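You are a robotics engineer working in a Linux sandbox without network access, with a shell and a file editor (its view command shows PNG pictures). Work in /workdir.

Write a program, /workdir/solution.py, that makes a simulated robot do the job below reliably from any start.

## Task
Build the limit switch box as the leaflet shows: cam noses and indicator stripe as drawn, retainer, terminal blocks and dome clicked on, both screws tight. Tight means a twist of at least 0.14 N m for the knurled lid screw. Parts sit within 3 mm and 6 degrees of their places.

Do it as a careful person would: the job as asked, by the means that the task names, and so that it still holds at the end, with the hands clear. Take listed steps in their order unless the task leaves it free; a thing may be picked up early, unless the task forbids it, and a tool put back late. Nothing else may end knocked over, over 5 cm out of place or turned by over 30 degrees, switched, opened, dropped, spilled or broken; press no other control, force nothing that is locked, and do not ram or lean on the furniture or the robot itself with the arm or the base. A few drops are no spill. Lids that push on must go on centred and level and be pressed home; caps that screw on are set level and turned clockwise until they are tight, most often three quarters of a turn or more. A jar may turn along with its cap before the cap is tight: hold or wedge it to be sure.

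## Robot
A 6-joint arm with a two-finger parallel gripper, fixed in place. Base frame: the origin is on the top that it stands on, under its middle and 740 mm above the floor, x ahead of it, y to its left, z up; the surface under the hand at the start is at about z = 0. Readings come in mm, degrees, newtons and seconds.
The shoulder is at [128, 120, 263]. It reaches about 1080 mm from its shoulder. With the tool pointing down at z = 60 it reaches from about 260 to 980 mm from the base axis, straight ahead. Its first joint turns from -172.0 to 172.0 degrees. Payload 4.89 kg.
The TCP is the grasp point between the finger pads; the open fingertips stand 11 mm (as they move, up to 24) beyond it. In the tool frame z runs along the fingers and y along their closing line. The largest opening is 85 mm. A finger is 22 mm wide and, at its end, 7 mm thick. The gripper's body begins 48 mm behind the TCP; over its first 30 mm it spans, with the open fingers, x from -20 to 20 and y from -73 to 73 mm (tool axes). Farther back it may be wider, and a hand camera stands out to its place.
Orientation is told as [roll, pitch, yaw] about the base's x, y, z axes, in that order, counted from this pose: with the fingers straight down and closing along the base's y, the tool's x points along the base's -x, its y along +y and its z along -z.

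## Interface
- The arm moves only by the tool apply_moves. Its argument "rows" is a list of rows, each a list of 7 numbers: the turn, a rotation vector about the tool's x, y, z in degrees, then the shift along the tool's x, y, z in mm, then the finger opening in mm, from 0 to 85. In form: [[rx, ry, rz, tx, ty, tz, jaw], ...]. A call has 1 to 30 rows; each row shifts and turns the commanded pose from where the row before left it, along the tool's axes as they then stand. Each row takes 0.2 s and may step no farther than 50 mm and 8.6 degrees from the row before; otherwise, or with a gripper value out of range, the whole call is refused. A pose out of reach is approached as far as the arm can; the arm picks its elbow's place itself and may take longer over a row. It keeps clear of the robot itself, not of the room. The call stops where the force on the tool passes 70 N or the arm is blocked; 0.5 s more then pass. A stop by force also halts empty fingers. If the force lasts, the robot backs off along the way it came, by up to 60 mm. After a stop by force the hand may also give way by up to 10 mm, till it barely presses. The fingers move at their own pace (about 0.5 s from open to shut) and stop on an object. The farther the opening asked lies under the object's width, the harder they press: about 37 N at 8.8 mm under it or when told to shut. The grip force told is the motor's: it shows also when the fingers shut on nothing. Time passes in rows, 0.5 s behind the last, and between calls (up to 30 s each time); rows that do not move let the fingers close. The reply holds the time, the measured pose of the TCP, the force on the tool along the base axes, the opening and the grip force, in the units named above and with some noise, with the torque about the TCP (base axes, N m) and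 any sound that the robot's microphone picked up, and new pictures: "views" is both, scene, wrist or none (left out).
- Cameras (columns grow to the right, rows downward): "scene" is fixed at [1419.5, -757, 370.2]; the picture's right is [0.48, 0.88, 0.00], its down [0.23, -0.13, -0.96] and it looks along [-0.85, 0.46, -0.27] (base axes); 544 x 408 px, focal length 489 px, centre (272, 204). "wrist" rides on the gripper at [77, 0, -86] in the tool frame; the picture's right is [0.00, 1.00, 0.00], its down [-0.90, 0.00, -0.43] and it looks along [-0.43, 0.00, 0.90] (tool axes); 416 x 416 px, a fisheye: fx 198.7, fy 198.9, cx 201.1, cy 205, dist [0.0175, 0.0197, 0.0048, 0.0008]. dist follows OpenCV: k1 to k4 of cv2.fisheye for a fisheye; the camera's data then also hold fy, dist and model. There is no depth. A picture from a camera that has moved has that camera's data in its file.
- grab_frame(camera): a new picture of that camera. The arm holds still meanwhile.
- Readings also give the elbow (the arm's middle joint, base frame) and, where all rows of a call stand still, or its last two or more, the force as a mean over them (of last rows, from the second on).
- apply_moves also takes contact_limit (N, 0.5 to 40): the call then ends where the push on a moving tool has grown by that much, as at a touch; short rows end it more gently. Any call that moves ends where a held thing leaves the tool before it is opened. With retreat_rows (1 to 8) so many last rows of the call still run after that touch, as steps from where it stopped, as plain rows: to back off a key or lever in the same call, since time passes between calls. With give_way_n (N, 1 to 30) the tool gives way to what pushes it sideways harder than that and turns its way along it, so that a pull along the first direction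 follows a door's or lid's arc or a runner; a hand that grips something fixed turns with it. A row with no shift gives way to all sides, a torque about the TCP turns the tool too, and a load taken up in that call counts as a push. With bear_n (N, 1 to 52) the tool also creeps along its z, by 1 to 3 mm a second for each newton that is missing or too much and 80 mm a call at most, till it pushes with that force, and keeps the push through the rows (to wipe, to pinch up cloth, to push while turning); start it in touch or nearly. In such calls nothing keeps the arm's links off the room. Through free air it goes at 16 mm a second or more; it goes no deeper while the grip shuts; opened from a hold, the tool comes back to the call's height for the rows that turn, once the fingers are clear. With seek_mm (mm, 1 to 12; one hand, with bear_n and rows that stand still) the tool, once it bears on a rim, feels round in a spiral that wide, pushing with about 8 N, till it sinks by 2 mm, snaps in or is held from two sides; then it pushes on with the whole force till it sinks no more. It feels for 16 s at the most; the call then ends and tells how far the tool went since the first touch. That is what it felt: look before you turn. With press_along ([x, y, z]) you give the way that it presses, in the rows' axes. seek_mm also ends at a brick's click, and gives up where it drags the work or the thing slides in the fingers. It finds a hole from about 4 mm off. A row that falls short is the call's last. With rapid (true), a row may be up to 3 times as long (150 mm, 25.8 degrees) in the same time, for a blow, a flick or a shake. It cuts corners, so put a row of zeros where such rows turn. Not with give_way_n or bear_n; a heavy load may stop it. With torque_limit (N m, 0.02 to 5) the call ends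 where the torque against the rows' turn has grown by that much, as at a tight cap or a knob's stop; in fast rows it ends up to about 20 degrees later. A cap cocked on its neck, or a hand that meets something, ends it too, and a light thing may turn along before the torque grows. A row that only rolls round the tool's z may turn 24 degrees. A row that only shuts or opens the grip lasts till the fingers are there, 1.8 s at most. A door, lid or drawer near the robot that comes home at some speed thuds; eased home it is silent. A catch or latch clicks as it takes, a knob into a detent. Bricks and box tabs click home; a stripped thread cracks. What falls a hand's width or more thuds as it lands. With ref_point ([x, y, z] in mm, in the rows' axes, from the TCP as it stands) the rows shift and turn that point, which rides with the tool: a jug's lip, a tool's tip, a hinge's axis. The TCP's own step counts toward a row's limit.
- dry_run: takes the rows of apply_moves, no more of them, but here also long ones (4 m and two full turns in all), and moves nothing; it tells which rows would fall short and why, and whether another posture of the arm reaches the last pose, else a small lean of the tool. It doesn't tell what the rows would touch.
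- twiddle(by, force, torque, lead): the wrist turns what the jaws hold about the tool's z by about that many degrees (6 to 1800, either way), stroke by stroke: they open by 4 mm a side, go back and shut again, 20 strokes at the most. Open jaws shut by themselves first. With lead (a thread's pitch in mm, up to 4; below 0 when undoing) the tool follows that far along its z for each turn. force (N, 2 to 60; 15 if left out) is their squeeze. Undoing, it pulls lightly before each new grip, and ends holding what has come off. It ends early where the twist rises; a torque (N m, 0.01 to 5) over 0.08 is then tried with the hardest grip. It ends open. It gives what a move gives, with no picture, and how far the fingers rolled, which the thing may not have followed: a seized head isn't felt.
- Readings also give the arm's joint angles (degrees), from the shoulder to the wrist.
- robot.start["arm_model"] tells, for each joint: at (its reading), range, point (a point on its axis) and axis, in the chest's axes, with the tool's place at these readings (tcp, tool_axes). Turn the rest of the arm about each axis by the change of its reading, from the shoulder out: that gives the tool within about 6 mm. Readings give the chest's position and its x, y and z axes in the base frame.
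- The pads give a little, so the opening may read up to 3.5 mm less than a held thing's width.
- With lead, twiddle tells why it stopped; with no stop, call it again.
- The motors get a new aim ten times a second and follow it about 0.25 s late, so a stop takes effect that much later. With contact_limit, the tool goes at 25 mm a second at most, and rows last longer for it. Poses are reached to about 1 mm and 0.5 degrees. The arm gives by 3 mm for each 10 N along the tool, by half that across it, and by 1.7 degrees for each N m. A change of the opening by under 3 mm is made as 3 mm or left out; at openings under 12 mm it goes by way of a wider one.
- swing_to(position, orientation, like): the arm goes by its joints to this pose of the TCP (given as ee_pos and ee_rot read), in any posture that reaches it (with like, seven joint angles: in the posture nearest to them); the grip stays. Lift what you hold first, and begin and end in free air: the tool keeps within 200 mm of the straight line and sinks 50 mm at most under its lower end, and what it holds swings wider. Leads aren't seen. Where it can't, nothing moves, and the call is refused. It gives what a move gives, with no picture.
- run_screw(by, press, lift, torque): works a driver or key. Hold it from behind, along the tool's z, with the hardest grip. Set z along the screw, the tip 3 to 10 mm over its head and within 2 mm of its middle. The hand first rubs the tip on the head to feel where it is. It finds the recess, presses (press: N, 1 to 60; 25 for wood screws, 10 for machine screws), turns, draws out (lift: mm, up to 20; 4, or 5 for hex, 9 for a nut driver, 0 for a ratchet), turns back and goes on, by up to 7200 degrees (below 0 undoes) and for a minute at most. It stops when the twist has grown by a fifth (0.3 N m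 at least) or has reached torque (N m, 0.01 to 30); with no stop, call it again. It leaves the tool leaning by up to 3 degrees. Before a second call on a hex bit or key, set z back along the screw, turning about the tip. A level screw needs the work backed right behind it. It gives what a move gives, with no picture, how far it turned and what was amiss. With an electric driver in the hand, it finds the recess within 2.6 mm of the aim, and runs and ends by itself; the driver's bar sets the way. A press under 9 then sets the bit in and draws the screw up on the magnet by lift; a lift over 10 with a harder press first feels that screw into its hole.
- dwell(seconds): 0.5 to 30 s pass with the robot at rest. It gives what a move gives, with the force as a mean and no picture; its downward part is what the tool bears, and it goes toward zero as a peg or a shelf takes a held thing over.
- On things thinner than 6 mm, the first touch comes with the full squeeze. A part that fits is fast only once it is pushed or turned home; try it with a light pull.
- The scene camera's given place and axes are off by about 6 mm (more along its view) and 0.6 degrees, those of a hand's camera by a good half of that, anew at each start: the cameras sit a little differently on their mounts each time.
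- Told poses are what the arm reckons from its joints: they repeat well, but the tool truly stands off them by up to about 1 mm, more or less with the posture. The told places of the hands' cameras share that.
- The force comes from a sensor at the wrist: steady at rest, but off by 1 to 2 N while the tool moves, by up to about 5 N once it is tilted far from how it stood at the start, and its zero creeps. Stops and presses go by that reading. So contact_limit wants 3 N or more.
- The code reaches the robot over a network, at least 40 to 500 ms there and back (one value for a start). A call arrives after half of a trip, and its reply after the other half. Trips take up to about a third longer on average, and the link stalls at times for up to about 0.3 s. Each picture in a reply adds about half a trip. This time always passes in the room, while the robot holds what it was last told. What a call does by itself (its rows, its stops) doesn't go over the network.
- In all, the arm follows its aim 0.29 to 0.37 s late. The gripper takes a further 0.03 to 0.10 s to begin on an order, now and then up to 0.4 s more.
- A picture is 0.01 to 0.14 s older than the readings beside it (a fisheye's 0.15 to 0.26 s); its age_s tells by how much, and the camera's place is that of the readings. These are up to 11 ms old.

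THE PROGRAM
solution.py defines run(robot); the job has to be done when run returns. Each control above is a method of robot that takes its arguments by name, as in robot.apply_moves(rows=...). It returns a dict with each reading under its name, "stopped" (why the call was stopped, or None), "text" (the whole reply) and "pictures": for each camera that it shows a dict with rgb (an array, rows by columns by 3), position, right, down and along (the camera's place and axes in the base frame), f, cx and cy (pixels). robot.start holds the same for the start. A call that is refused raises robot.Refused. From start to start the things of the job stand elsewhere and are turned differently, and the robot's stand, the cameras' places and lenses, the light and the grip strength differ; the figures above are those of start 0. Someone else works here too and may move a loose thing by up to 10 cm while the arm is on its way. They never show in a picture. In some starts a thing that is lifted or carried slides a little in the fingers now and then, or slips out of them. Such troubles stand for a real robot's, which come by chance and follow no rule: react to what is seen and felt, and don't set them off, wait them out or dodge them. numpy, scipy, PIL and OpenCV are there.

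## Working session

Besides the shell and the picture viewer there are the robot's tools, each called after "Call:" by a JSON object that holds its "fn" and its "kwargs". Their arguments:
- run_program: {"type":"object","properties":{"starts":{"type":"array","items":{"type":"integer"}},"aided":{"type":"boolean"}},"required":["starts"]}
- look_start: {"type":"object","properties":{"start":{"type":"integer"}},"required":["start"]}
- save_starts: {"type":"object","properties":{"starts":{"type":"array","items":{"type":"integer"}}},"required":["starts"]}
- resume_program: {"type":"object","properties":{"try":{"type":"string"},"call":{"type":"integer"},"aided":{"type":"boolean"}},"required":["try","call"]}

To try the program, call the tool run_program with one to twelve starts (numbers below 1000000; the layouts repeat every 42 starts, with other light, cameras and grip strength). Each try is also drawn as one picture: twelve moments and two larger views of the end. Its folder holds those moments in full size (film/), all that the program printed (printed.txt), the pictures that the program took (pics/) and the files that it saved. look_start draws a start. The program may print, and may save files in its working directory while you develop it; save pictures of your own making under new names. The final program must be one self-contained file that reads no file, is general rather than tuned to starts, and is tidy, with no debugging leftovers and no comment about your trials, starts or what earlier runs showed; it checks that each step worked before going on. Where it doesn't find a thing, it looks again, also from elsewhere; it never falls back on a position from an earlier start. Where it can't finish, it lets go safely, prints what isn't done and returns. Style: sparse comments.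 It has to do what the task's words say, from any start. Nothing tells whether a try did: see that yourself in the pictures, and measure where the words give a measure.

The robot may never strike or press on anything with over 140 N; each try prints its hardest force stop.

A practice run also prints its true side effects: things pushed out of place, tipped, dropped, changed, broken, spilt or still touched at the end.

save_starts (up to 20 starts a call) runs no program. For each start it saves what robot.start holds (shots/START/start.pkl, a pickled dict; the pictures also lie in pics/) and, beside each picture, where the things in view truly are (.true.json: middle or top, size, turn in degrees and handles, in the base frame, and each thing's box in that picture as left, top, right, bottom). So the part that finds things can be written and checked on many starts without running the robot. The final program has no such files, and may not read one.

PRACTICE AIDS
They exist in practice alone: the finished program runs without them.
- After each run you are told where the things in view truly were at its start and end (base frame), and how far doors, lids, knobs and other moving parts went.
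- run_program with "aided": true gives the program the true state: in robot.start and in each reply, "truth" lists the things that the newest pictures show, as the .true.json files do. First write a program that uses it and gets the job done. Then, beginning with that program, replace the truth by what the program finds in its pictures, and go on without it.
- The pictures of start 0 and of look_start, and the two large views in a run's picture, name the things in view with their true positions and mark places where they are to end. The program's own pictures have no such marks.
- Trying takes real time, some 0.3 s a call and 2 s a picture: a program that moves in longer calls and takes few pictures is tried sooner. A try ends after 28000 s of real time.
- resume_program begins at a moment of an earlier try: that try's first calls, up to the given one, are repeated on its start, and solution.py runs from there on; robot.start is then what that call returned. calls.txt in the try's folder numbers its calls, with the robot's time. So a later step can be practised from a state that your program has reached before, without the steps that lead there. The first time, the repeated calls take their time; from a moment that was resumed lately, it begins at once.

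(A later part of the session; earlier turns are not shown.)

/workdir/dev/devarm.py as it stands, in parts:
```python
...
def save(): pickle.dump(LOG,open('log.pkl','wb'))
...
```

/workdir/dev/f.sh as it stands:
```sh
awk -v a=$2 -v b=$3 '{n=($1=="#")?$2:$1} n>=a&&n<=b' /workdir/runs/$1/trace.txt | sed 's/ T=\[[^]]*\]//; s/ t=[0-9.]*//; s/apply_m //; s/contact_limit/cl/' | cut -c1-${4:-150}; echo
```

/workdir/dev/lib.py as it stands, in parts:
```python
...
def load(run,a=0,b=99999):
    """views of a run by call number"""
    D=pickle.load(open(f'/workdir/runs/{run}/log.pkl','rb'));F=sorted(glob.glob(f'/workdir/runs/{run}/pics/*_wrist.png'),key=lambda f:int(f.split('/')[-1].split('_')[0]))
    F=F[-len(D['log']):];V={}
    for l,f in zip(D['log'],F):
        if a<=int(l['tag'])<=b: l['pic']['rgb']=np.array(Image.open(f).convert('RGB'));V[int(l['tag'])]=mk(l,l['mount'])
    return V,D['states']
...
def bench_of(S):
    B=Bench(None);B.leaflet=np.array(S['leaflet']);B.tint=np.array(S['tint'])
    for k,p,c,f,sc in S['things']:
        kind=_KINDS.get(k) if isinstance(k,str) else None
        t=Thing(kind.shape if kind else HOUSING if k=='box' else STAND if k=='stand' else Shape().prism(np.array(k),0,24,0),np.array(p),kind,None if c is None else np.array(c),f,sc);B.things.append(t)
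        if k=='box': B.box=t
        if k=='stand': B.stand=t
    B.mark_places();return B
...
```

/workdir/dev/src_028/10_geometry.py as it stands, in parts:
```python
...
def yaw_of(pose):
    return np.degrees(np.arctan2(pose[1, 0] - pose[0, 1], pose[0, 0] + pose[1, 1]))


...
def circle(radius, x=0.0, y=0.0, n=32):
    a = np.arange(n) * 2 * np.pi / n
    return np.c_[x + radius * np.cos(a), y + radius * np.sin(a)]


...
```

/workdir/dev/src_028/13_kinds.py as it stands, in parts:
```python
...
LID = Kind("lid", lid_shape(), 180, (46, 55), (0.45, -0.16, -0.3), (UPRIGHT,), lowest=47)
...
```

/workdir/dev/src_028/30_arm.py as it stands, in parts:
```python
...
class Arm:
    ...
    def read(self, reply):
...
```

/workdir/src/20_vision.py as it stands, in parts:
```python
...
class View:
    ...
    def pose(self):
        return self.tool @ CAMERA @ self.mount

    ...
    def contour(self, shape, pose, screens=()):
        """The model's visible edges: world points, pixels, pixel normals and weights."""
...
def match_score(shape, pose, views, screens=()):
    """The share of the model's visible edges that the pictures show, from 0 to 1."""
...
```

```bash
cd /workdir && cat src/50_grasp.py; sh dev/f.sh 033_start247 540 600 200
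```

```text
# ---------------------------------------------------------------- grasps

LEANS = (-44.0, 58.0)


@dataclasses.dataclass(eq=False)
class Grasp:
    """A pose of the hand on a part, and the pose that the part takes as the pads square it up."""
    tool: np.ndarray
    part: np.ndarray
    width: float
    cost: float = 0.0
    lean: float = 0.0
    end_lean: float = 0.0
    opening: float = 0.0

    @property
    def held(self):
        return inv(self.tool) @ self.part

    @property
    def end_tilt(self):
        return tilt_of(pointing_down(EZ, 0, self.end_lean) @ self.held)

    def dearer(self, cost):
        self.cost += cost
        return self


def between_pads(kind, pose, tool, tip=0.0):
    """From where to where, along the closing line, the part lies between pads that end at this depth."""
    skin = carry(inv(tool) @ pose, kind.shape.skin)
    across = skin[(np.abs(skin[:, 0]) < PAD_HALF_WIDTH + 0.5) & (skin[:, 2] < tip + 0.3), 1]
    return np.array([across.min(), across.max()]) if len(across) else np.zeros(2)


def upright_grasp(kind, pose, yaw, height):
    """Fingers straight down, their tips at this height of the part."""
    tool = pointing_down(carry(pose, EZ * height), yaw)
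    width = np.ptp(between_pads(kind, pose, tool))
    return Grasp(raised(tool, finger_tip(width)), pose, width)


def leaning_grasp(kind, pose, yaw, lean, end_lean, core, aside=0.0, higher=0.0):
    """Covers most of the core, with the pads off the table both at this lean and at the one it ends with."""
    axes = pointing_down(pose[:3, 3], yaw, lean)
    local = inv(axes) @ pose
    corners, core = carry(local, kind.shape.points), carry(local, core)
    places = core[:, 0].mean() + (np.array([aside]) if aside else np.arange(-10.0, 11.0))
    tips = np.full(len(places), core[:, 2].max() + 5)
    for angle in np.radians([lean, end_lean]):
        up = np.array([np.sin(angle), 0, -np.cos(angle)])
        floor = (corners @ up).min() + higher + (kind.lowest if local[:3, 2] @ up > 0.99 else 1.5)
        tips = np.minimum(tips, (places * up[0] - PAD_HALF_WIDTH * abs(up[0]) - floor) / np.cos(angle))
    inside = np.minimum(PAD_HALF_WIDTH - np.abs(core[:, 0] - places[:, None]), tips[:, None] - core[:, 2])
    cover = np.clip(inside / 3 + 0.2, 0, 1).mean(1) - 0.003 * np.abs(places - core[:, 0].mean())
    best = cover.argmax()
    tool = axes @ frame((places[best], 0, tips[best]))
    sides = between_pads(kind, pose, tool)
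    width = np.ptp(sides)
    cost = 60 * (1 - cover[best]) if cover[best] > 0.2 and 0 < width < 76 else np.inf
    cost += (lean ** 2 + end_lean ** 2) / 120 + 0.1 * max(0, -lean) + 2 * abs(aside) + 3 * higher
    return Grasp(tool @ frame((0, sides.mean(), -finger_tip(width))), pose, width, cost, lean, end_lean)


def square_yaws(kind, pose):
    """The yaws of the hand at which the pads meet the part squarely."""
    if kind.pinched:
        lines = [pose[:3, "xyz".index(axis)] for axis in kind.pinched]
    elif abs(pose[2, 2]) > 0.9:
        return np.arange(0, 360, 15)
    else:
        lines = [np.cross(pose[:3, 2], EZ)] + [pose[:3, 2]] * (kind not in (SCREW, SHAFT))
    return [np.degrees(np.arctan2(-x, y)) + flip for x, y, z in lines if abs(z) < 0.5 for flip in (0, 180)]


def squared_up(kind, pose, slants):
    """Yaws of the hand, each with its slant to the part and the pose into which the pads turn the part."""
    slants = (0,) if abs(pose[2, 2]) > 0.9 and not kind.pinched else slants
    for square, slant in itertools.product(square_yaws(kind, pose), slants):
        yield square + slant, abs(slant), nudged(pose, np.r_[0, 0, 0, 0, 0, slant], carry(pose, kind.core.mean(0)))


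def turning_grasps(kind, pose):
    """Grasps by which a lying part can be turned upright, or an upturned one at least on its side."""
    for yaw, slant, squared in squared_up(kind, pose, (0,) if kind in (SCREW, SHAFT) else (0, 12, -12)):
        x, y, z = pointing_down(EZ, yaw)[:3, :3].T @ squared[:3, 2]
        needed = np.degrees(np.arctan2(x, -z))
        if abs(y) < 0.25 and abs(needed) > 15:
            for lean, turn in itertools.product(range(-40, 57, 8), (needed, needed - 360 * np.sign(needed))):
                end_lean = np.clip(lean + turn, *LEANS)
                if abs(end_lean - lean) >= min(abs(turn) - 10, 88):
                    yield leaning_grasp(kind, squared, yaw, lean, end_lean, kind.core).dearer(0.9 * slant)


def carrying_grasps(kind, pose, cramped):
    """Grasps by which the part can be carried as it lies; for a cramped spot also ones at its edge."""
    shifts = list(itertools.product((0, 5, -5, 9, -9), (0, 3, 6))) if cramped else [(0, 0)]
    leans = (0, -16, 16, 32) if cramped else range(-40, 57, 8)
    yaws = squared_up(kind, pose, (0, 12, -12, 25, -25, 38, -38))
    for (yaw, slant, squared), lean, shift in itertools.product(yaws, leans, shifts):
        yield leaning_grasp(kind, squared, yaw, lean, lean, kind.core, *shift).dearer(0.9 * slant)
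    if cramped and kind is SCREW:
        for square, lean, shift in itertools.product(square_yaws(kind, pose), leans, shifts):
            yield leaning_grasp(kind, pose, square, lean, lean, kind.core - 33 * EZ, *shift)


def face_grasps(pose):
    """Grasps that pinch the head of a lying screw between its two faces, just over the shank."""
    head, (x, y, z) = carry(pose, SCREW.core.mean(0)), pose[:3, 2]
    level = nudged(pose, np.r_[0, 0, 0, unit(np.array([-y, x, 0])) * np.degrees(np.arcsin(z))], head)
    width = np.ptp(SCREW.held)
    for flip, lean in itertools.product((0, 180), (0, -15, 15, -28, 28)):
        tool = pointing_down(head + EZ * (3.5 + max(0, -14 * z)), np.degrees(np.arctan2(-x, y)) + flip, lean)
        yield Grasp(tool @ frame((0, 0, -finger_tip(width))), level, width, 45 + abs(lean), lean, lean)


def fits_in(room, kind, pose, grasp, reserve=1.0):
    """Opens the grasp as wide as the neighbours let it and adds the cost of a tight spot; False if it has no room."""
    under_table = max(0, -carry(pose, kind.shape.points)[:, 2].min())
    tools = np.array([raised(grasp.tool, height) for height in (under_table, 20, 40)])
    if not (room.is_untried(grasp.tool) and room.arm_fits(tools, reserve).all()):
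        return False
    span = min(2 * np.abs(between_pads(kind, pose, grasp.tool, finger_tip(grasp.width))).max(), grasp.width + 22)
    for extra, cost in ((14, 0), (9, 10), (5, 25)):
        grasp.opening = min(85, round(span + extra))
        points = np.vstack([hand_points(grasp.opening), hand_points(round(grasp.width))])
        body = points[points[:, 2] < -30]
        if room.clearance(tools[:1], points, room.tight) > 0.3 and room.clearance(tools[:1], body, room.tight) > 6:
            grasp.cost += cost + 15 * (room.clearance(tools[:1], points, room.roomy)[0] < 0)
            return room.route(room.hub, tools[-1], points) is not None
    return False


def cheapest(grasps, possible):
    """The cheapest grasp that passes a check which may add to its cost."""
    best = None
    for grasp in sorted(grasps, key=lambda grasp: grasp.cost):
        if grasp.cost >= (best.cost if best else np.inf):
            break
        if possible(grasp) and (not best or grasp.cost < best.cost):
            best = grasp
    return best


def seat_for(step, box, held, room, reserve):
    """The part's seat, turned within its symmetry so that the hand has room there; None if it has none."""
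    seat, period = box @ step.seat, step.kind.period
    turns = wrap(np.array(step.hands) - yaw_of(step.seat @ inv(held) @ DOWN))
    if period:
        turns = (turns - wrap(turns, period))[np.abs(wrap(turns, period)) < 16]
    seats = np.array([seat @ flat(yaw=turn) for turn in turns]).reshape(-1, 4, 4)
    tools = seats @ inv(held)
    if not len(tools):
        return None
    free = room.arm_fits(tools, reserve) & room.arm_fits(flat(z=step.entry + 10) @ tools, reserve)
    costs = np.abs(posture(tools)[2])
    if tilt_of(tools[0] @ DOWN) > 15:
        points = hand_points(30)
        spare = room.clearance(tools, points[points[:, 2] < -15], room.tight)
        free &= spare > 3 + 3 * reserve
        costs -= 10 * np.minimum(spare, 25)
    return seats[np.where(free, costs, np.inf).argmin()] if free.any() else None


def fitting_grasp(step, pose, box, room):
    """A grasp by which the part can be taken from where it lies and fitted without putting it down."""
    kind = step.kind
    if tilt_of(pose) < 10:
        yaws = square_yaws(kind, pose)
        grasps = [upright_grasp(kind, pose, yaw, step.tips) for yaw in yaws]
        for grasp, last in zip(grasps, posture(np.array([grasp.tool for grasp in grasps]))[2]):
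            grasp.cost = 0.05 * abs(last)
    else:
        grasps = [grasp for grasp in (turning_grasps(kind, pose) if kind in (SCREW, SHAFT) else ())
                  if grasp.end_lean < 0 and grasp.end_tilt < 2]

    def possible(grasp):
        return seat_for(step, box, grasp.held, room, 0.6) is not None and fits_in(room, kind, pose, grasp)

    return cheapest(grasps, possible)


def leads_on(step, pose, box, room):
    """Whether a part that is put down in this pose can next be fitted, or turned upright if it has to be."""
    kind, tilt = step.kind, tilt_of(pose)
    if tilt < 10 or kind in (SCREW, SHAFT):
        return fitting_grasp(step, pose, box, room)
    righting = [grasp for grasp in turning_grasps(kind, pose) if grasp.end_tilt < tilt / 1.5]
    return tilt < 20 or cheapest(righting, lambda grasp: fits_in(room, kind, pose, grasp))


def staging_grasp(kind, pose, room):
    """A grasp by which the part can be put where, or turned so that, it is easier to take."""
    for cramped, reserve in ((False, 1), (False, 0.4), (True, 0.4), (False, 0.1)):
        grasps = list(carrying_grasps(kind, pose, cramped))
        if (kind not in (SCREW, SHAFT) or tilt_of(pose) > 135) and not cramped:
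            grasps += turning_grasps(kind, pose)
        elif kind is SCREW and tilt_of(pose) < 135:
            grasps += face_grasps(pose)
        grasps = [grasp.dearer(grasp.end_tilt + 150 * (grasp.end_tilt > 15)) for grasp in grasps]
        best = cheapest(grasps, lambda grasp: fits_in(room, kind, pose, grasp, reserve))
        if best:
            return best
    return None


def dragging(kind, pose, room):
    """From where to where the closed fingertips can draw a part away from its neighbours; None if they can't."""
    corners = carry(pose, kind.shape.points)
    top = corners[corners[:, 2] > corners[:, 2].max() - 1].mean(0)
    distances = np.minimum(room.distances(corners[:, 2].min() + 6), 25)
    shifts, shares = shift_grid(36, 9), np.array([0.3, 0.6, 1])[:, None, None]
    gains = [room.height(distances, corners + shift * shares).mean() for shift in shifts]
    points = hand_points(0)
    for shift in shifts[np.argsort(gains)[::-1][:6]]:
        for lean, yaw in itertools.product((0, -15, 15, 30), range(0, 360, 20)):
            tip = top + EZ * PAD_HALF_WIDTH * abs(np.sin(np.radians(lean)))
            start = pointing_down(tip, yaw, lean) @ frame((0, 0, -finger_tip(0)))
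            tools = np.array([start, frame(shift / 2) @ start, frame(shift) @ start, raised(start, 40)])
            if (room.arm_fits(tools, 0.4).all() and room.clearance(tools, points, room.tight).min() > 1
                    and room.is_untried(start) and room.route(room.hub, tools[-1], points)):
                return start, shift
    return None


def free_spots(kind, hand, held, lean, opening, room, places):
    """Poses of the hand that set the part down at one of these places, those farthest from all else first."""
    gaps = [room.height(room.distances(level), places) for level in (1, 32)]
    size = np.linalg.norm(kind.shape.points[:, :2] - kind.shape.middle[:2], axis=1).max()
    radius = np.linalg.norm((places - SHOULDER)[:, :2], axis=1)
    costs = (2 * np.maximum(0, 65 + size - gaps[0]) + np.maximum(0, 130 + size - gaps[1])
             + np.maximum(0, np.abs(radius - 600) - 130) + 0.1 * np.linalg.norm(places - hand[:3, 3], axis=1))
    costs[gaps[0] < size + 22] = np.inf
    points = hand_points(opening)
    for place in places[np.argsort(costs)[:min(60, np.isfinite(costs).sum())]]:
        tools = []
        for yaw in range(0, 360, 20):
            tool = pointing_down((0, 0, 0), yaw, lean)
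            corners = carry(tool @ held, kind.shape.points)
            tools.append(placed(tool, place - np.r_[corners.mean(0)[:2], corners[:, 2].min()]))
        tools = np.array(tools)
        spare = room.clearance(tools, points[points[:, 2] < -30], room.roomy)
        free = room.arm_fits(tools) & room.arm_fits(flat(z=40) @ tools) & (spare > 8)
        turns = np.abs(posture(tools)[2] - posture(hand[None])[2])
        yield from filter(room.is_untried, tools[free][np.argsort((turns - 10 * np.minimum(spare, 25))[free])[:6]])
540 {n:4, j:0} p=[551.2, -369.8, 135.2] r=[-0.2, 0.0, -46.0] F=[-0.7, 0.1, -2.89] o=47.9 g=48.7 
541 {cl:5, n:10, j:0} p=[551.1, -370.2, 100.5] r=[-0.2, 0.0, -45.9] F=[-1.6, 0.1, -2.6] o=47.9 g=48.1 stopped in row 10: touch
# 541 gap -0.3 [ 0.1 -0.3]
542 {bear_n:8.0, n:8, j:0} p=[551.1, -370.3, 100.1] r=[0.1, 0.1, -45.7] F=[-4.7, 0.43, 4.58] o=47.9 g=48.9 
# 542 press 8.0 100.1 False
543 {bear_n:2, n:5, j:0} p=[551.2, -370.0, 100.3] r=[-0.1, 0.0, -45.8] F=[-3.47, 0.17, -0.72] o=47.9 g=47.8 
544 {n:3, j:54} p=[551.5, -369.8, 99.7] r=[-0.1, 0.0, -45.8] F=[-1.09, 0.22, 0.01] o=54.4 g=0.0 
545 {n:6, j:54} p=[551.6, -369.9, 157.1] r=[-0.1, 0.0, -45.8] F=[-0.84, 0.31, -0.08] o=54.4 g=0.1 
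546 {n:6, j:85} p=[578.1, -392.5, 141.1] r=[-0.1, -15.1, -40.0] F=[-0.99, 0.97, 0.38] o=85.3 g=0.1 
547 pic 159
548 {n:19, j:85} p=[557.3, -335.0, 141.1] r=[0.1, -14.8, 80.0] F=[-0.21, -0.24, 0.03] o=85.3 g=0.1 
549 pic 160
# 549 inspect lid 0.73 [ 0.3  0.1 -0.1] [ 0.2 -0.1 -0. ]
# 549 CHECKPOINT 13 t 1138.3 real 1241 cpu 109
550 {n:8, j:85} p=[489.8, -247.8, 85.8] r=[0.1, -14.8, 80.0] F=[-0.01, -0.41, -0.18] o=85.3 g=0.0 
551 pic 161
552 {n:23, j:85} p=[501.4, -314.8, 85.5] r=[0.1, -15.1, -59.9] F=[-1.0, 0.98, 0.33] o=85.3 g=0.1 
553 pic 162
# 553 examine [ 483.8 -283.4    6.6] {lid scre:(0.43 0.43)}
# 553 found lid screw [ 452.3 -286.7    3.8] 97 83 0.43
# 553 staging 293 -16 -16 35
554 {n:17, j:35} p=[521.0, -273.5, 69.5] r=[0.1, -15.9, -147.7] F=[-0.9, 0.78, -0.15] o=35.3 g=0.0 
555 pic 163
# 555 pre 0.32 0.43 [ 0.2 -1.1 -0.1]
556 {n:4, j:35} p=[521.0, -273.9, 57.4] r=[0.0, -15.9, -147.7] F=[-1.3, 0.53, -0.26] o=35.3 g=0.1 
557 {cl:6, n:8, j:35} p=[521.2, -273.8, 29.7] r=[0.0, -15.9, -147.6] F=[-1.17, 0.58, 0.08] o=35.3 g=0.1 
558 {n:3, j:0} p=[521.2, -273.8, 29.7] r=[0.0, -15.9, -147.7] F=[-1.17, 0.66, 0.18] o=0.0 g=36.5 
# 558 closed 17.2 0.0 36.5
559 {n:3, j:35} p=[521.2, -273.8, 29.6] r=[0.0, -15.9, -147.7] F=[-1.19, 0.62, 0.16] o=34.9 g=0.0 
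560 {n:5, j:35} p=[521.0, -273.6, 69.2] r=[0.1, -15.9, -147.7] F=[-1.63, 0.73, -0.53] o=34.9 g=0.1 
# 560 MISHAP the fingers did not close on the lid screw
561 {n:9, j:85} p=[449.8, -282.3, 86.1] r=[0.0, -15.1, -179.8] F=[-0.98, 0.27, -0.03] o=85.3 g=0.1 
562 pic 164
563 {n:20, j:85} p=[503.8, -313.7, 86.6] r=[0.0, -15.1, -60.0] F=[-1.04, 1.0, 0.24] o=85.3 g=0.0 
564 pic 165
# 564 examine [ 485.5 -282.5    7.8] {lid scre:(0.65 0.65)}
# 564 found lid screw [ 443.5 -256.9    1.3] 53 83 0.65
# 564 staging 282 0 0 35
565 {n:27, j:35} p=[492.3, -293.7, 67.1] r=[-0.2, 0.0, 105.3] F=[-0.67, 0.41, 0.21] o=34.9 g=0.1 
566 pic 166
# 566 pre 0.55 0.65 [-0.5  0.7 -0. ]
567 {n:4, j:35} p=[491.6, -293.0, 55.7] r=[-0.2, 0.0, 105.3] F=[-0.57, 0.34, -0.15] o=34.9 g=0.1 
568 {cl:6, n:8, j:35} p=[491.9, -293.6, 27.7] r=[-0.2, 0.0, 105.3] F=[-0.77, 0.19, -0.03] o=34.9 g=0.0 
569 {n:3, j:0} p=[491.9, -293.7, 27.9] r=[-0.1, 0.0, 105.3] F=[-0.99, 0.1, 0.48] o=21.2 g=48.9 
# 569 closed 17.2 21.2 48.9
570 {n:5, j:0} p=[491.7, -293.3, 58.0] r=[-0.2, 0.0, 105.3] F=[-0.92, 0.56, -0.63] o=21.2 g=48.8 
571 {n:12, j:0} p=[326.9, -410.0, 59.8] r=[-0.2, -0.1, 80.4] F=[-0.33, 0.05, -0.1] o=21.2 g=49.2 
572 {cl:4, n:7, j:0} p=[327.4, -410.7, 27.6] r=[-0.2, -0.1, 80.4] F=[-0.4, 0.4, 0.6] o=21.2 g=49.0 stopped in row 7: touch
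573 {n:3, j:31} p=[327.4, -410.7, 27.6] r=[-0.2, -0.1, 80.4] F=[-0.62, 0.37, 0.27] o=31.7 g=0.1 
574 {n:5, j:31} p=[327.6, -410.2, 73.1] r=[-0.2, -0.1, 80.4] F=[-0.62, 0.79, 0.27] o=31.7 g=0.1 
575 {n:6, j:85} p=[338.0, -348.0, 84.4] r=[-0.2, -14.8, 79.9] F=[-0.17, 0.38, 0.11] o=85.3 g=0.1 
576 pic 167
577 {n:19, j:85} p=[359.9, -405.8, 84.4] r=[0.1, -15.2, -39.9] F=[-1.05, 1.17, 0.2] o=85.3 g=0.1 
578 pic 168
# 578 examine [ 332.  -383.2    5.7] {lid scre:(0.61 0.61)}
# 578 found lid screw [ 302.5 -354.6    0.7] 22 83 0.61
# 578 fitting 60 48 -35 31
579 {n:14, j:31} p=[331.7, -425.9, 64.4] r=[0.2, 47.9, -67.5] F=[0.24, -0.18, -0.74] o=31.3 g=0.0 
580 pic 169
# 580 pre 0.65 0.61 [-1.  -0.5 -0.3]
581 {n:4, j:31} p=[331.7, -426.2, 52.3] r=[0.2, 47.9, -67.5] F=[-0.23, -0.35, -0.34] o=31.3 g=0.1 
582 {cl:6, n:8, j:31} p=[332.3, -426.5, 24.0] r=[0.2, 47.9, -67.5] F=[0.34, -0.64, -0.5] o=31.3 g=0.1 
583 {n:3, j:0} p=[332.3, -426.5, 24.0] r=[0.2, 47.9, -67.5] F=[0.41, -0.89, -0.19] o=17.6 g=48.4 
# 583 closed 17.2 17.6 48.4
584 pic 170
# 584 hold 1 0.59 [ 0.6 -1.8  0.7] [ 2.1 -0.  -1.9]
585 {n:5, j:0} p=[332.3, -426.5, 64.2] r=[0.2, 47.9, -67.5] F=[-0.02, -0.37, -0.59] o=17.6 g=48.4 
586 {n:18, j:0} p=[469.1, -358.2, 167.3] r=[3.8, -35.5, -61.4] F=[-1.66, 2.64, -0.15] o=17.6 g=48.9 
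# 586 FORCED skew [-0.3 -1. ]
587 pic 171
# 587 hold 1 0.61 [-0.   1.4 -0. ] [-0.   0.   4.3]
# 587 hold 29 0.67 [-0.2  0.2  0. ] [-0.  -0.1  1.3]
# 587 drift 0.35 [ 0.3 -1.1  1.2] 0.0
588 {n:4, j:0} p=[469.9, -357.4, 163.4] r=[0.9, -35.8, -56.4] F=[-1.54, 2.67, 1.64] o=17.6 g=48.8 
589 {n:4, j:0} p=[470.0, -358.6, 163.6] r=[1.1, -35.8, -56.4] F=[-1.52, 3.66, 2.79] o=17.6 g=48.7 
590 {cl:4, n:6, j:0} p=[470.0, -358.4, 163.6] r=[0.9, -35.7, -56.4] F=[-1.5, 2.6, 0.9] o=17.6 g=49.1 stopped in row 2: touch
# 590 dab (0 0) 14.2
591 {n:5, j:0} p=[471.7, -361.1, 163.4] r=[0.9, -35.9, -56.4] F=[-1.61, 2.91, 2.99] o=17.6 g=49.3 
592 {cl:4, n:6, j:0} p=[471.8, -361.2, 163.5] r=[1.0, -35.7, -56.4] F=[-1.8, 3.1, 0.2] o=17.6 g=48.6 stopped in row 2: touch
# 592 dab (2 0) 14.1
593 {n:5, j:0} p=[468.8, -357.1, 163.5] r=[1.0, -36.0, -56.4] F=[-0.72, 1.77, 2.81] o=17.6 g=48.8 
594 {cl:4, n:6, j:0} p=[468.7, -356.8, 163.5] r=[1.0, -36.0, -56.4] F=[-1.7, 2.8, 1.1] o=17.6 g=48.9 stopped in row 3: touch
# 594 dab (-2 0) 14.1
595 {n:5, j:0} p=[472.7, -359.1, 163.6] r=[0.7, -35.6, -56.3] F=[-2.42, 2.85, 2.63] o=17.6 g=49.3 
596 {cl:4, n:6, j:0} p=[472.9, -359.6, 163.6] r=[0.8, -35.5, -56.3] F=[-1.7, 2.4, 0.3] o=17.6 g=49.3 stopped in row 3: touch
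# 596 dab (1 1.7) 14.2
597 {n:5, j:0} p=[468.8, -358.1, 163.6] r=[1.1, -35.8, -56.4] F=[-0.11, 2.75, 3.49] o=17.6 g=48.9 
598 {cl:4, n:6, j:0} p=[468.6, -358.0, 163.6] r=[1.2, -35.7, -56.4] F=[-1.9, 2.9, 0.4] o=17.6 g=49.0 stopped in row 3: touch
# 598 dab (-1 -1.7) 14.2
599 {n:5, j:0} p=[470.1, -358.0, 163.2] r=[0.4, -35.9, -56.0] F=[-2.32, 2.18, 2.82] o=17.6 g=49.1 
600 {n:4, j:0} p=[471.4, -357.3, 163.5] r=[0.5, -35.6, -56.2] F=[-3.04, 1.37, 4.18] o=17.6 g=48.8 
```

```bash
cd /workdir && ls runs/033_start247 | head -20; ls runs/033_start247/pics | sed -n 315,350p | tr '\n' ' '; cat dev/lib.py; cat dev/harness.py
```

```text
calls.txt
film
film.png
log.pkl
pics
printed.txt
solution.py
trace.txt
472_wrist.json 472_wrist.png 475_wrist.json 475_wrist.png 477_wrist.json 477_wrist.png 487_wrist.json 487_wrist.png 489_wrist.json 489_wrist.png 491_wrist.json 491_wrist.png 495_wrist.json 495_wrist.png 499_wrist.json 499_wrist.png 507_wrist.json 507_wrist.png 509_wrist.json 509_wrist.png 517_wrist.json 517_wrist.png 519_wrist.json 519_wrist.png 521_wrist.json 521_wrist.png 523_wrist.json 523_wrist.png 526_wrist.json 526_wrist.png 528_wrist.json 528_wrist.png 531_wrist.json 531_wrist.png 541_wrist.json 541_wrist.png import glob,pickle,sys,json,time
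sys.path.insert(0,'/workdir/dev')
from vis import mont,grid,plane
for _f in sorted(glob.glob('/workdir/src/*.py')): exec(compile(open(_f).read(),_f,'exec'))
def mk(l,mount):
    if 'tool' in l: T=l['tool']
    else:
        p=l['pic'];T=frame(p['position']);T[:3,:3]=Rotation.from_matrix(np.column_stack([p[k] for k in ('right','down','along')])).as_matrix();T=frame([.7,-.63,0])@T@inv(CAMERA)
    v=View(l['pic'],T,l['opening'],mount);v.tag=l['tag'];return v
def crop(v,P,half,n=400):
    c=v.project(np.array([P],float))[0];s=n/(2*half)
    M=np.array([[s,0,n/2-s*c[0]],[0,s,n/2-s*c[1]]])
    return cv2.warpAffine(v.rgb.astype(np.uint8),M,(n,n),flags=cv2.INTER_CUBIC),M
def draw(v,items,P=None,mm=None,n=400,seek=False):
    P=items[0][1][:3,3] if P is None else np.array(P,float)
    mm=mm or 1.35*np.abs(items[0][0].points).max()+4
    im,M=crop(v,P,min(208,mm*200/np.linalg.norm(P-v.eye)),n)
    for it in items:
        _,px,nr,w=v.contour(it[0],it[1],it[2] if len(it)>2 else ())
        for p in px@M[:,:2].T+M[:,2]: cv2.circle(im,(int(p[0]*8),int(p[1]*8)),8,(255,0,255),-1,cv2.LINE_AA,3)
    return im
np.set_printoptions(suppress=True,precision=2,linewidth=170)
def note(*a): pass
def sketch(*a): pass
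from PIL import Image
def load(run,a=0,b=99999):
    """views of a run by call number"""
    D=pickle.load(open(f'/workdir/runs/{run}/log.pkl','rb'));F=sorted(glob.glob(f'/workdir/runs/{run}/pics/*_wrist.png'),key=lambda f:int(f.split('/')[-1].split('_')[0]))
    F=F[-len(D['log']):];V={}
    for l,f in zip(D['log'],F):
        if a<=int(l['tag'])<=b: l['pic']['rgb']=np.array(Image.open(f).convert('RGB'));V[int(l['tag'])]=mk(l,l['mount'])
    return V,D['states']
_KINDS={k.name:k for k in (*SMALL_KINDS,LID)}
def bench_of(S):
    B=Bench(None);B.leaflet=np.array(S['leaflet']);B.tint=np.array(S['tint'])
    for k,p,c,f,sc in S['things']:
        kind=_KINDS.get(k) if isinstance(k,str) else None
        t=Thing(kind.shape if kind else HOUSING if k=='box' else STAND if k=='stand' else Shape().prism(np.array(k),0,24,0),np.array(p),kind,None if c is None else np.array(c),f,sc);B.things.append(t)
        if k=='box': B.box=t
        if k=='stand': B.stand=t
    B.mark_places();return B
def plan_pic(B,room,c,r=200,marks=()):
    h=room.tight;i=((np.array(c[:2])-room.CORNER)/2).astype(int);n=r//2
    im=cv2.applyColorMap(np.clip(h[i[1]-n:i[1]+n,i[0]-n:i[0]+n]*3,0,255).astype(np.uint8),cv2.COLORMAP_TURBO)[...,::-1]
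    im=cv2.resize(im,(600,600),interpolation=0)
    for P in marks:
        for p in P: cv2.circle(im,tuple(((p[:2]-c[:2]+r)*300/r).astype(int).tolist()),1,(255,255,255),-1)
    return im[::-1]


# ---- dev harness
import pickle,base64,time,traceback,zlib
np.set_printoptions(suppress=True,precision=1,linewidth=250)
TRACE=[];LOG=[];SKETCH=[];NCALL=[0];NOW=[0.0];STOP_AFTER=[99];STATES={}
def _fmt(x):
    if isinstance(x,dict): return '{'+', '.join(f'{k}:{_fmt(v)}' for k,v in x.items())+'}'
    if isinstance(x,tuple): return '('+' '.join(_fmt(v) for v in x)+')'
    return str(x)
def note(*a): TRACE.append(f'# {NCALL[0]} '+' '.join(_fmt(x) for x in a))
def sketch(view,*sets):
    for items in sets:
        P=carry(items[0][1],items[0][0].middle);mm=1.0*np.ptp(items[0][0].points,axis=0).max()+6;n=240
        c=view.project(P[None])[0];s=n/(2*min(208,mm*200/np.linalg.norm(P-view.eye)));M=np.array([[s,0,n/2-s*c[0]],[0,s,n/2-s*c[1]]])
        im=cv2.warpAffine(view.rgb.astype(np.uint8),M,(n,n),flags=cv2.INTER_CUBIC)
        for it in items:
            for p in (view.contour(it[0],it[1],it[2] if len(it)>2 else ())[1]@M[:,:2].T+M[:,2])[::2]: cv2.circle(im,(int(p[0]*8),int(p[1]*8)),6,(255,0,255),-1,cv2.LINE_AA,3)
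        SKETCH.append((NCALL[0],cv2.imencode('.jpg',im[...,::-1])[1].tobytes()))
class _Spy:
    def __init__(s,r): s.r=r;s.start=r.start;s.Refused=r.Refused;s.last=None;s.so=[]
    def __getattr__(s,name):
        def call(**k):
            NCALL[0]+=1
            try: d=getattr(s.r,name)(**k)
            except s.r.Refused as e: TRACE.append(f'{NCALL[0]} {name} REFUSED {e}');raise
            s.last=d
            if name=='grab_frame': TRACE.append(f'{NCALL[0]} pic {len(LOG)}');return d
            o={a:b for a,b in k.items() if a not in('rows','press_along')}
            if 'rows' in k: o['n']=len(k['rows']);o['j']=round(k['rows'][-1][6])
            extra=[l for l in d['text'].split('\n') if not l.startswith(('time_s','ee_','contact_f','mean f','torque:','opening','grasp_f','joint','elbow','chest'))]
            ex=' | '.join(extra).replace("the force on the tool changed by as much as was asked; the commanded pose now lies on the row's line, as far along as the tool got",'touch');so=[x for x in ex.split(' | ') if x.startswith('stops so far')];ex=' | '.join(x for x in ex.split(' | ') if x not in s.so);s.so=so or s.so
            if 'ee_pos' in d: TRACE.append(f"{NCALL[0]} {name[:7]} {_fmt(o)} t={d['time_s']} p={d['ee_pos']} r={d['ee_rot']} F={d.get('mean force',d['contact_force'])} T={d['torque']} o={d['opening']} g={d['grasp_force']} {ex}")
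            else: TRACE.append(f'{NCALL[0]} {name} {ex}')
            return d
        return call
_look=Arm.look
def _logged(self):
    v=_look(self);d=self.robot.last;pic=dict(d['pictures']['wrist']);pic['rgb']=cv2.imencode('.png',pic['rgb'])[1].tobytes() if KEEP_PICS else None
    LOG.append(dict(tag=str(NCALL[0]),pic=pic,tool=v.tool.copy(),opening=self.opening,truth=d.get('truth'),mount=self.mount.copy()));return v
Arm.look=_logged
KEEP_PICS=False
_KINDS={k.name:k for k in (*SMALL_KINDS,LID)}
def _state(b):
    B=b.bench;a=b.arm
    th=[('box' if t is B.box else 'stand' if t is B.stand else t.kind.name if t.kind else t.shape.corners[0][:len(t.shape.corners[0])//2,:2].tolist(),t.pose.tolist(),None if t.colour is None else list(map(float,t.colour)),t.fixed,float(t.score)) for t in B.things]
    return dict(call=NCALL[0],things=th,leaflet=B.leaflet.tolist(),tint=B.tint.tolist(),mount=a.mount.tolist(),offs=np.array(a.camera_offsets[-25:]).tolist(),aim=a.aim.tolist(),jaw=a.jaw,done=b.done,outline=hull(B.places[:,:2]).tolist(),home=b.leaflet_home.tolist(),trail=b.leaflet_trail[:])
class _Halt(BaseException): pass
def checkpoint(b):
    STATES[b.done]=_state(b);note('CHECKPOINT',b.done,'t',b.arm.reply['time_s'],'real',round(time.time()-NOW[0]),'cpu',round(time.process_time()))
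    if b.done>=STOP_AFTER[0]: raise _Halt
def restore(b):
    if not STATE: return
    S=STATE;B=b.bench;a=b.arm;NCALL[0]=S['call'];b.done=S['done'];B.leaflet=np.array(S['leaflet']);B.tint=np.array(S['tint']);a.mount[:]=S['mount'];a.camera_offsets=list(np.array(S['offs']));a.aim=np.array(S['aim']);a.jaw=S['jaw'];b.leaflet_home=np.array(S['home']);b.leaflet_trail=S.get("trail") or [(0,0,0)]+[tuple(S["offset"])]*any(S["offset"])
    for k,p,c,f,sc in S['things']:
        kind=_KINDS.get(k) if isinstance(k,str) else None
        t=Thing(kind.shape if kind else HOUSING if k=='box' else STAND if k=='stand' else Shape().prism(np.array(k),0,24,0),np.array(p),kind,None if c is None else np.array(c),f,sc or (0.5 if kind in (LID,SHAFT) else 0));B.things.append(t)
        if k=='box': B.box=t
        if k=='stand': B.stand=t
    o=np.array(S['outline'],np.float32);P=places_within(B.box.pose,1100,700,15)*[1,1,0];B.places=P[[cv2.pointPolygonTest(o,p[:2].tolist(),True)>-1 for p in P]];B.look()
_explore=Builder.explore
Builder.explore=lambda b: _explore(b) if b.bench.box is None else None
DROPS=None;DROPPED=set()
SKEW=None;SKEWED=set()
def maybe_drop(b,step):
    if SKEW and step.kind is SCREW and b.done not in SKEWED:
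        SKEWED.add(b.done);r=np.random.default_rng(zlib.crc32(b.arm.pose.round().tobytes()));b._skew=frame((*r.normal(0,SKEW,2),0));note('FORCED skew',b._skew[:2,3])
    if DROPS is None or b.done in DROPPED: return
    first=zlib.crc32(np.round(b.arm.robot.start['pictures']['scene']['position']).tobytes())%DROPS[1]+DROPS[0]
    if b.done<first: return
    DROPPED.add(b.done);a=b.arm;j=a.jaw;r=np.random.default_rng(zlib.crc32(a.pose.round().tobytes()))
    off=r.normal(0,DROPS[2],2);a.reach(frame((*off,0))@a.aim);note('FORCED DROP',step.kind.name,off)
    a.grip(b.width+8);a.reach(raised(a.aim,25));a.grip(j);b.check_grip()
_fh=Builder.find_hole
def _find_hole(b,step,goal):
    s=b.__dict__.pop('_skew',None)
    if s is not None: goal=s@goal;b.arm.reach(raised(goal,step.entry+3))
    return _fh(b,step,goal)
Builder.find_hole=_find_hole
_run=run
def run(robot):
    NOW[0]=time.time()
    try: _run(_Spy(robot))
    except _Halt: pass
    except Exception: print(traceback.format_exc()[-1500:]);TRACE.append(traceback.format_exc())
    finally:
        open('trace.txt','w').write('\n'.join(TRACE)+'\n');pickle.dump(dict(log=LOG,sketch=SKETCH,states=STATES),open('log.pkl','wb'))
        print('calls',NCALL[0],'pics',len(LOG),'real',round(time.time()-NOW[0]),'cpu',round(time.process_time()),'done',max(STATES,default=None),'mishaps',sum('MISHAP' in l for l in TRACE))
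STATE=None
```

```bash
cd /workdir && cat > /tmp/a.py <<'E'
exec(open('dev/lib.py').read())
V,S=load('033_start247',549,588)
B=bench_of(S[13]);lid=[t for t in B.things if t.kind is LID][0]
print(lid.pose[:3,3],yaw_of(lid.pose),B.box.pose[:3,3],yaw_of(B.box.pose))
ims=[]
for k,v in V.items():
    im=v.rgb.astype(np.uint8).copy()
    _,px,nr,w=v.contour(lid.shape,lid.pose,())
    for p in px[::3]: cv2.circle(im,(int(p[0]*8),int(p[1]*8)),6,(255,0,255),-1,cv2.LINE_AA,3)
    cv2.putText(im,str(k),(5,20),0,.7,(255,255,0),2);ims.append(im)
    print(k,len(px),round(match_score(lid.shape,lid.pose,[v]),2))
while len(ims)%4: ims.append(ims[0]*0)
Image.fromarray(np.vstack([np.hstack(ims[i:i+4]) for i in range(0,len(ims),4)])).save('v/a.jpg',quality=85)
E
python3 /tmp/a.py
```

```text
[ 551.   -369.57   32.54] -0.25219277287986014 [ 550.75 -369.67   -1.31] -0.2405355330303988
549 532 0.65
551 166 0.45
553 422 0.39
555 270 0.17
562 228 0.43
564 422 0.36
566 311 0.2
576 212 0.1
578 109 0.37
580 121 0.3
584 35 0.25
587 554 0.18
```

View /workdir/v/a.jpg

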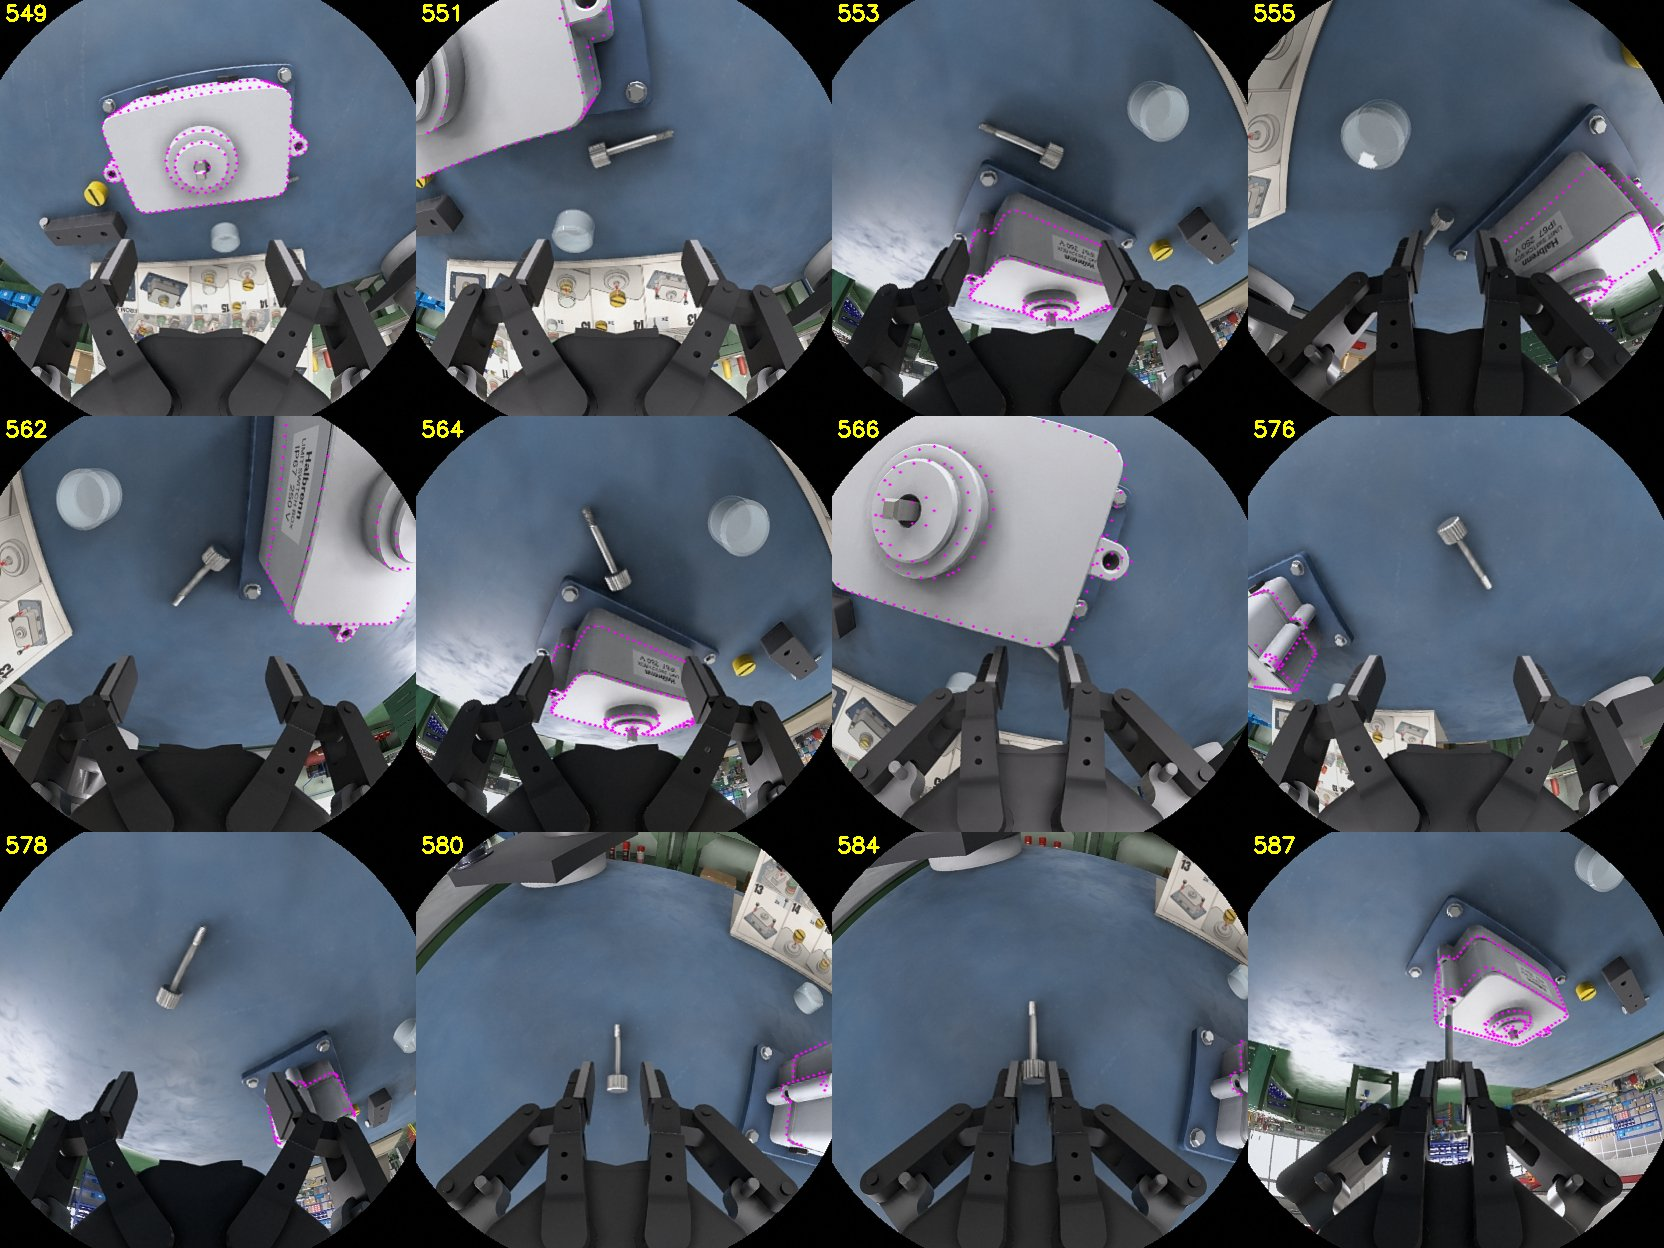

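```bash
cd /workdir && grep -E "^(56[5-9]|57[0-5]) " runs/033_start247/trace.txt | cut -c1-260; grep -nE "^ *(56[5-9]|57[0-5])\b" runs/033_start247/calls.txt | cut -c1-900 | head -20
```

```text
565 apply_m {n:27, j:35} t=1179.0 p=[492.3, -293.7, 67.1] r=[-0.2, 0.0, 105.3] F=[-0.67, 0.41, 0.21] T=[-0.09, -0.12, 0.02] o=34.9 g=0.1 
566 pic 166
567 apply_m {n:4, j:35} t=1180.6 p=[491.6, -293.0, 55.7] r=[-0.2, 0.0, 105.3] F=[-0.57, 0.34, -0.15] T=[-0.06, -0.1, 0.03] o=34.9 g=0.1 
568 apply_m {contact_limit:6, n:8, j:35} t=1182.9 p=[491.9, -293.6, 27.7] r=[-0.2, 0.0, 105.3] F=[-0.77, 0.19, -0.03] T=[-0.01, -0.11, 0.03] o=34.9 g=0.0 
569 apply_m {n:3, j:0} t=1184.3 p=[491.9, -293.7, 27.9] r=[-0.1, 0.0, 105.3] F=[-0.99, 0.1, 0.48] T=[-0.02, -0.1, 0.04] o=21.2 g=48.9 
570 apply_m {n:5, j:0} t=1186.0 p=[491.7, -293.3, 58.0] r=[-0.2, 0.0, 105.3] F=[-0.92, 0.56, -0.63] T=[-0.04, -0.12, -0.01] o=21.2 g=48.8 
571 apply_m {n:12, j:0} t=1189.2 p=[326.9, -410.0, 59.8] r=[-0.2, -0.1, 80.4] F=[-0.33, 0.05, -0.1] T=[-0.06, -0.07, 0.03] o=21.2 g=49.2 
572 apply_m {contact_limit:4, n:7, j:0} t=1191.5 p=[327.4, -410.7, 27.6] r=[-0.2, -0.1, 80.4] F=[-0.4, 0.4, 0.6] T=[-0.01, -0.09, 0.03] o=21.2 g=49.0 stopped in row 7: touch
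573 apply_m {n:3, j:31} t=1192.9 p=[327.4, -410.7, 27.6] r=[-0.2, -0.1, 80.4] F=[-0.62, 0.37, 0.27] T=[-0.05, -0.1, 0.03] o=31.7 g=0.1 
574 apply_m {n:5, j:31} t=1194.6 p=[327.6, -410.2, 73.1] r=[-0.2, -0.1, 80.4] F=[-0.62, 0.79, 0.27] T=[-0.08, -0.08, 0.0] o=31.7 g=0.1 
575 apply_m {n:6, j:85} t=1196.8 p=[338.0, -348.0, 84.4] r=[-0.2, -14.8, 79.9] F=[-0.17, 0.38, 0.11] T=[0.07, 0.0, 0.02] o=85.3 g=0.1 
565:565 1179.0 s apply_moves
566:566 1179.0 s grab_frame
567:567 1180.6 s apply_moves
568:568 1182.9 s apply_moves
569:569 1184.3 s apply_moves
570:570 1186.0 s apply_moves
571:571 1189.2 s apply_moves
572:572 1191.5 s apply_moves
573:573 1192.9 s apply_moves
574:574 1194.6 s apply_moves
575:575 1196.8 s apply_moves
```

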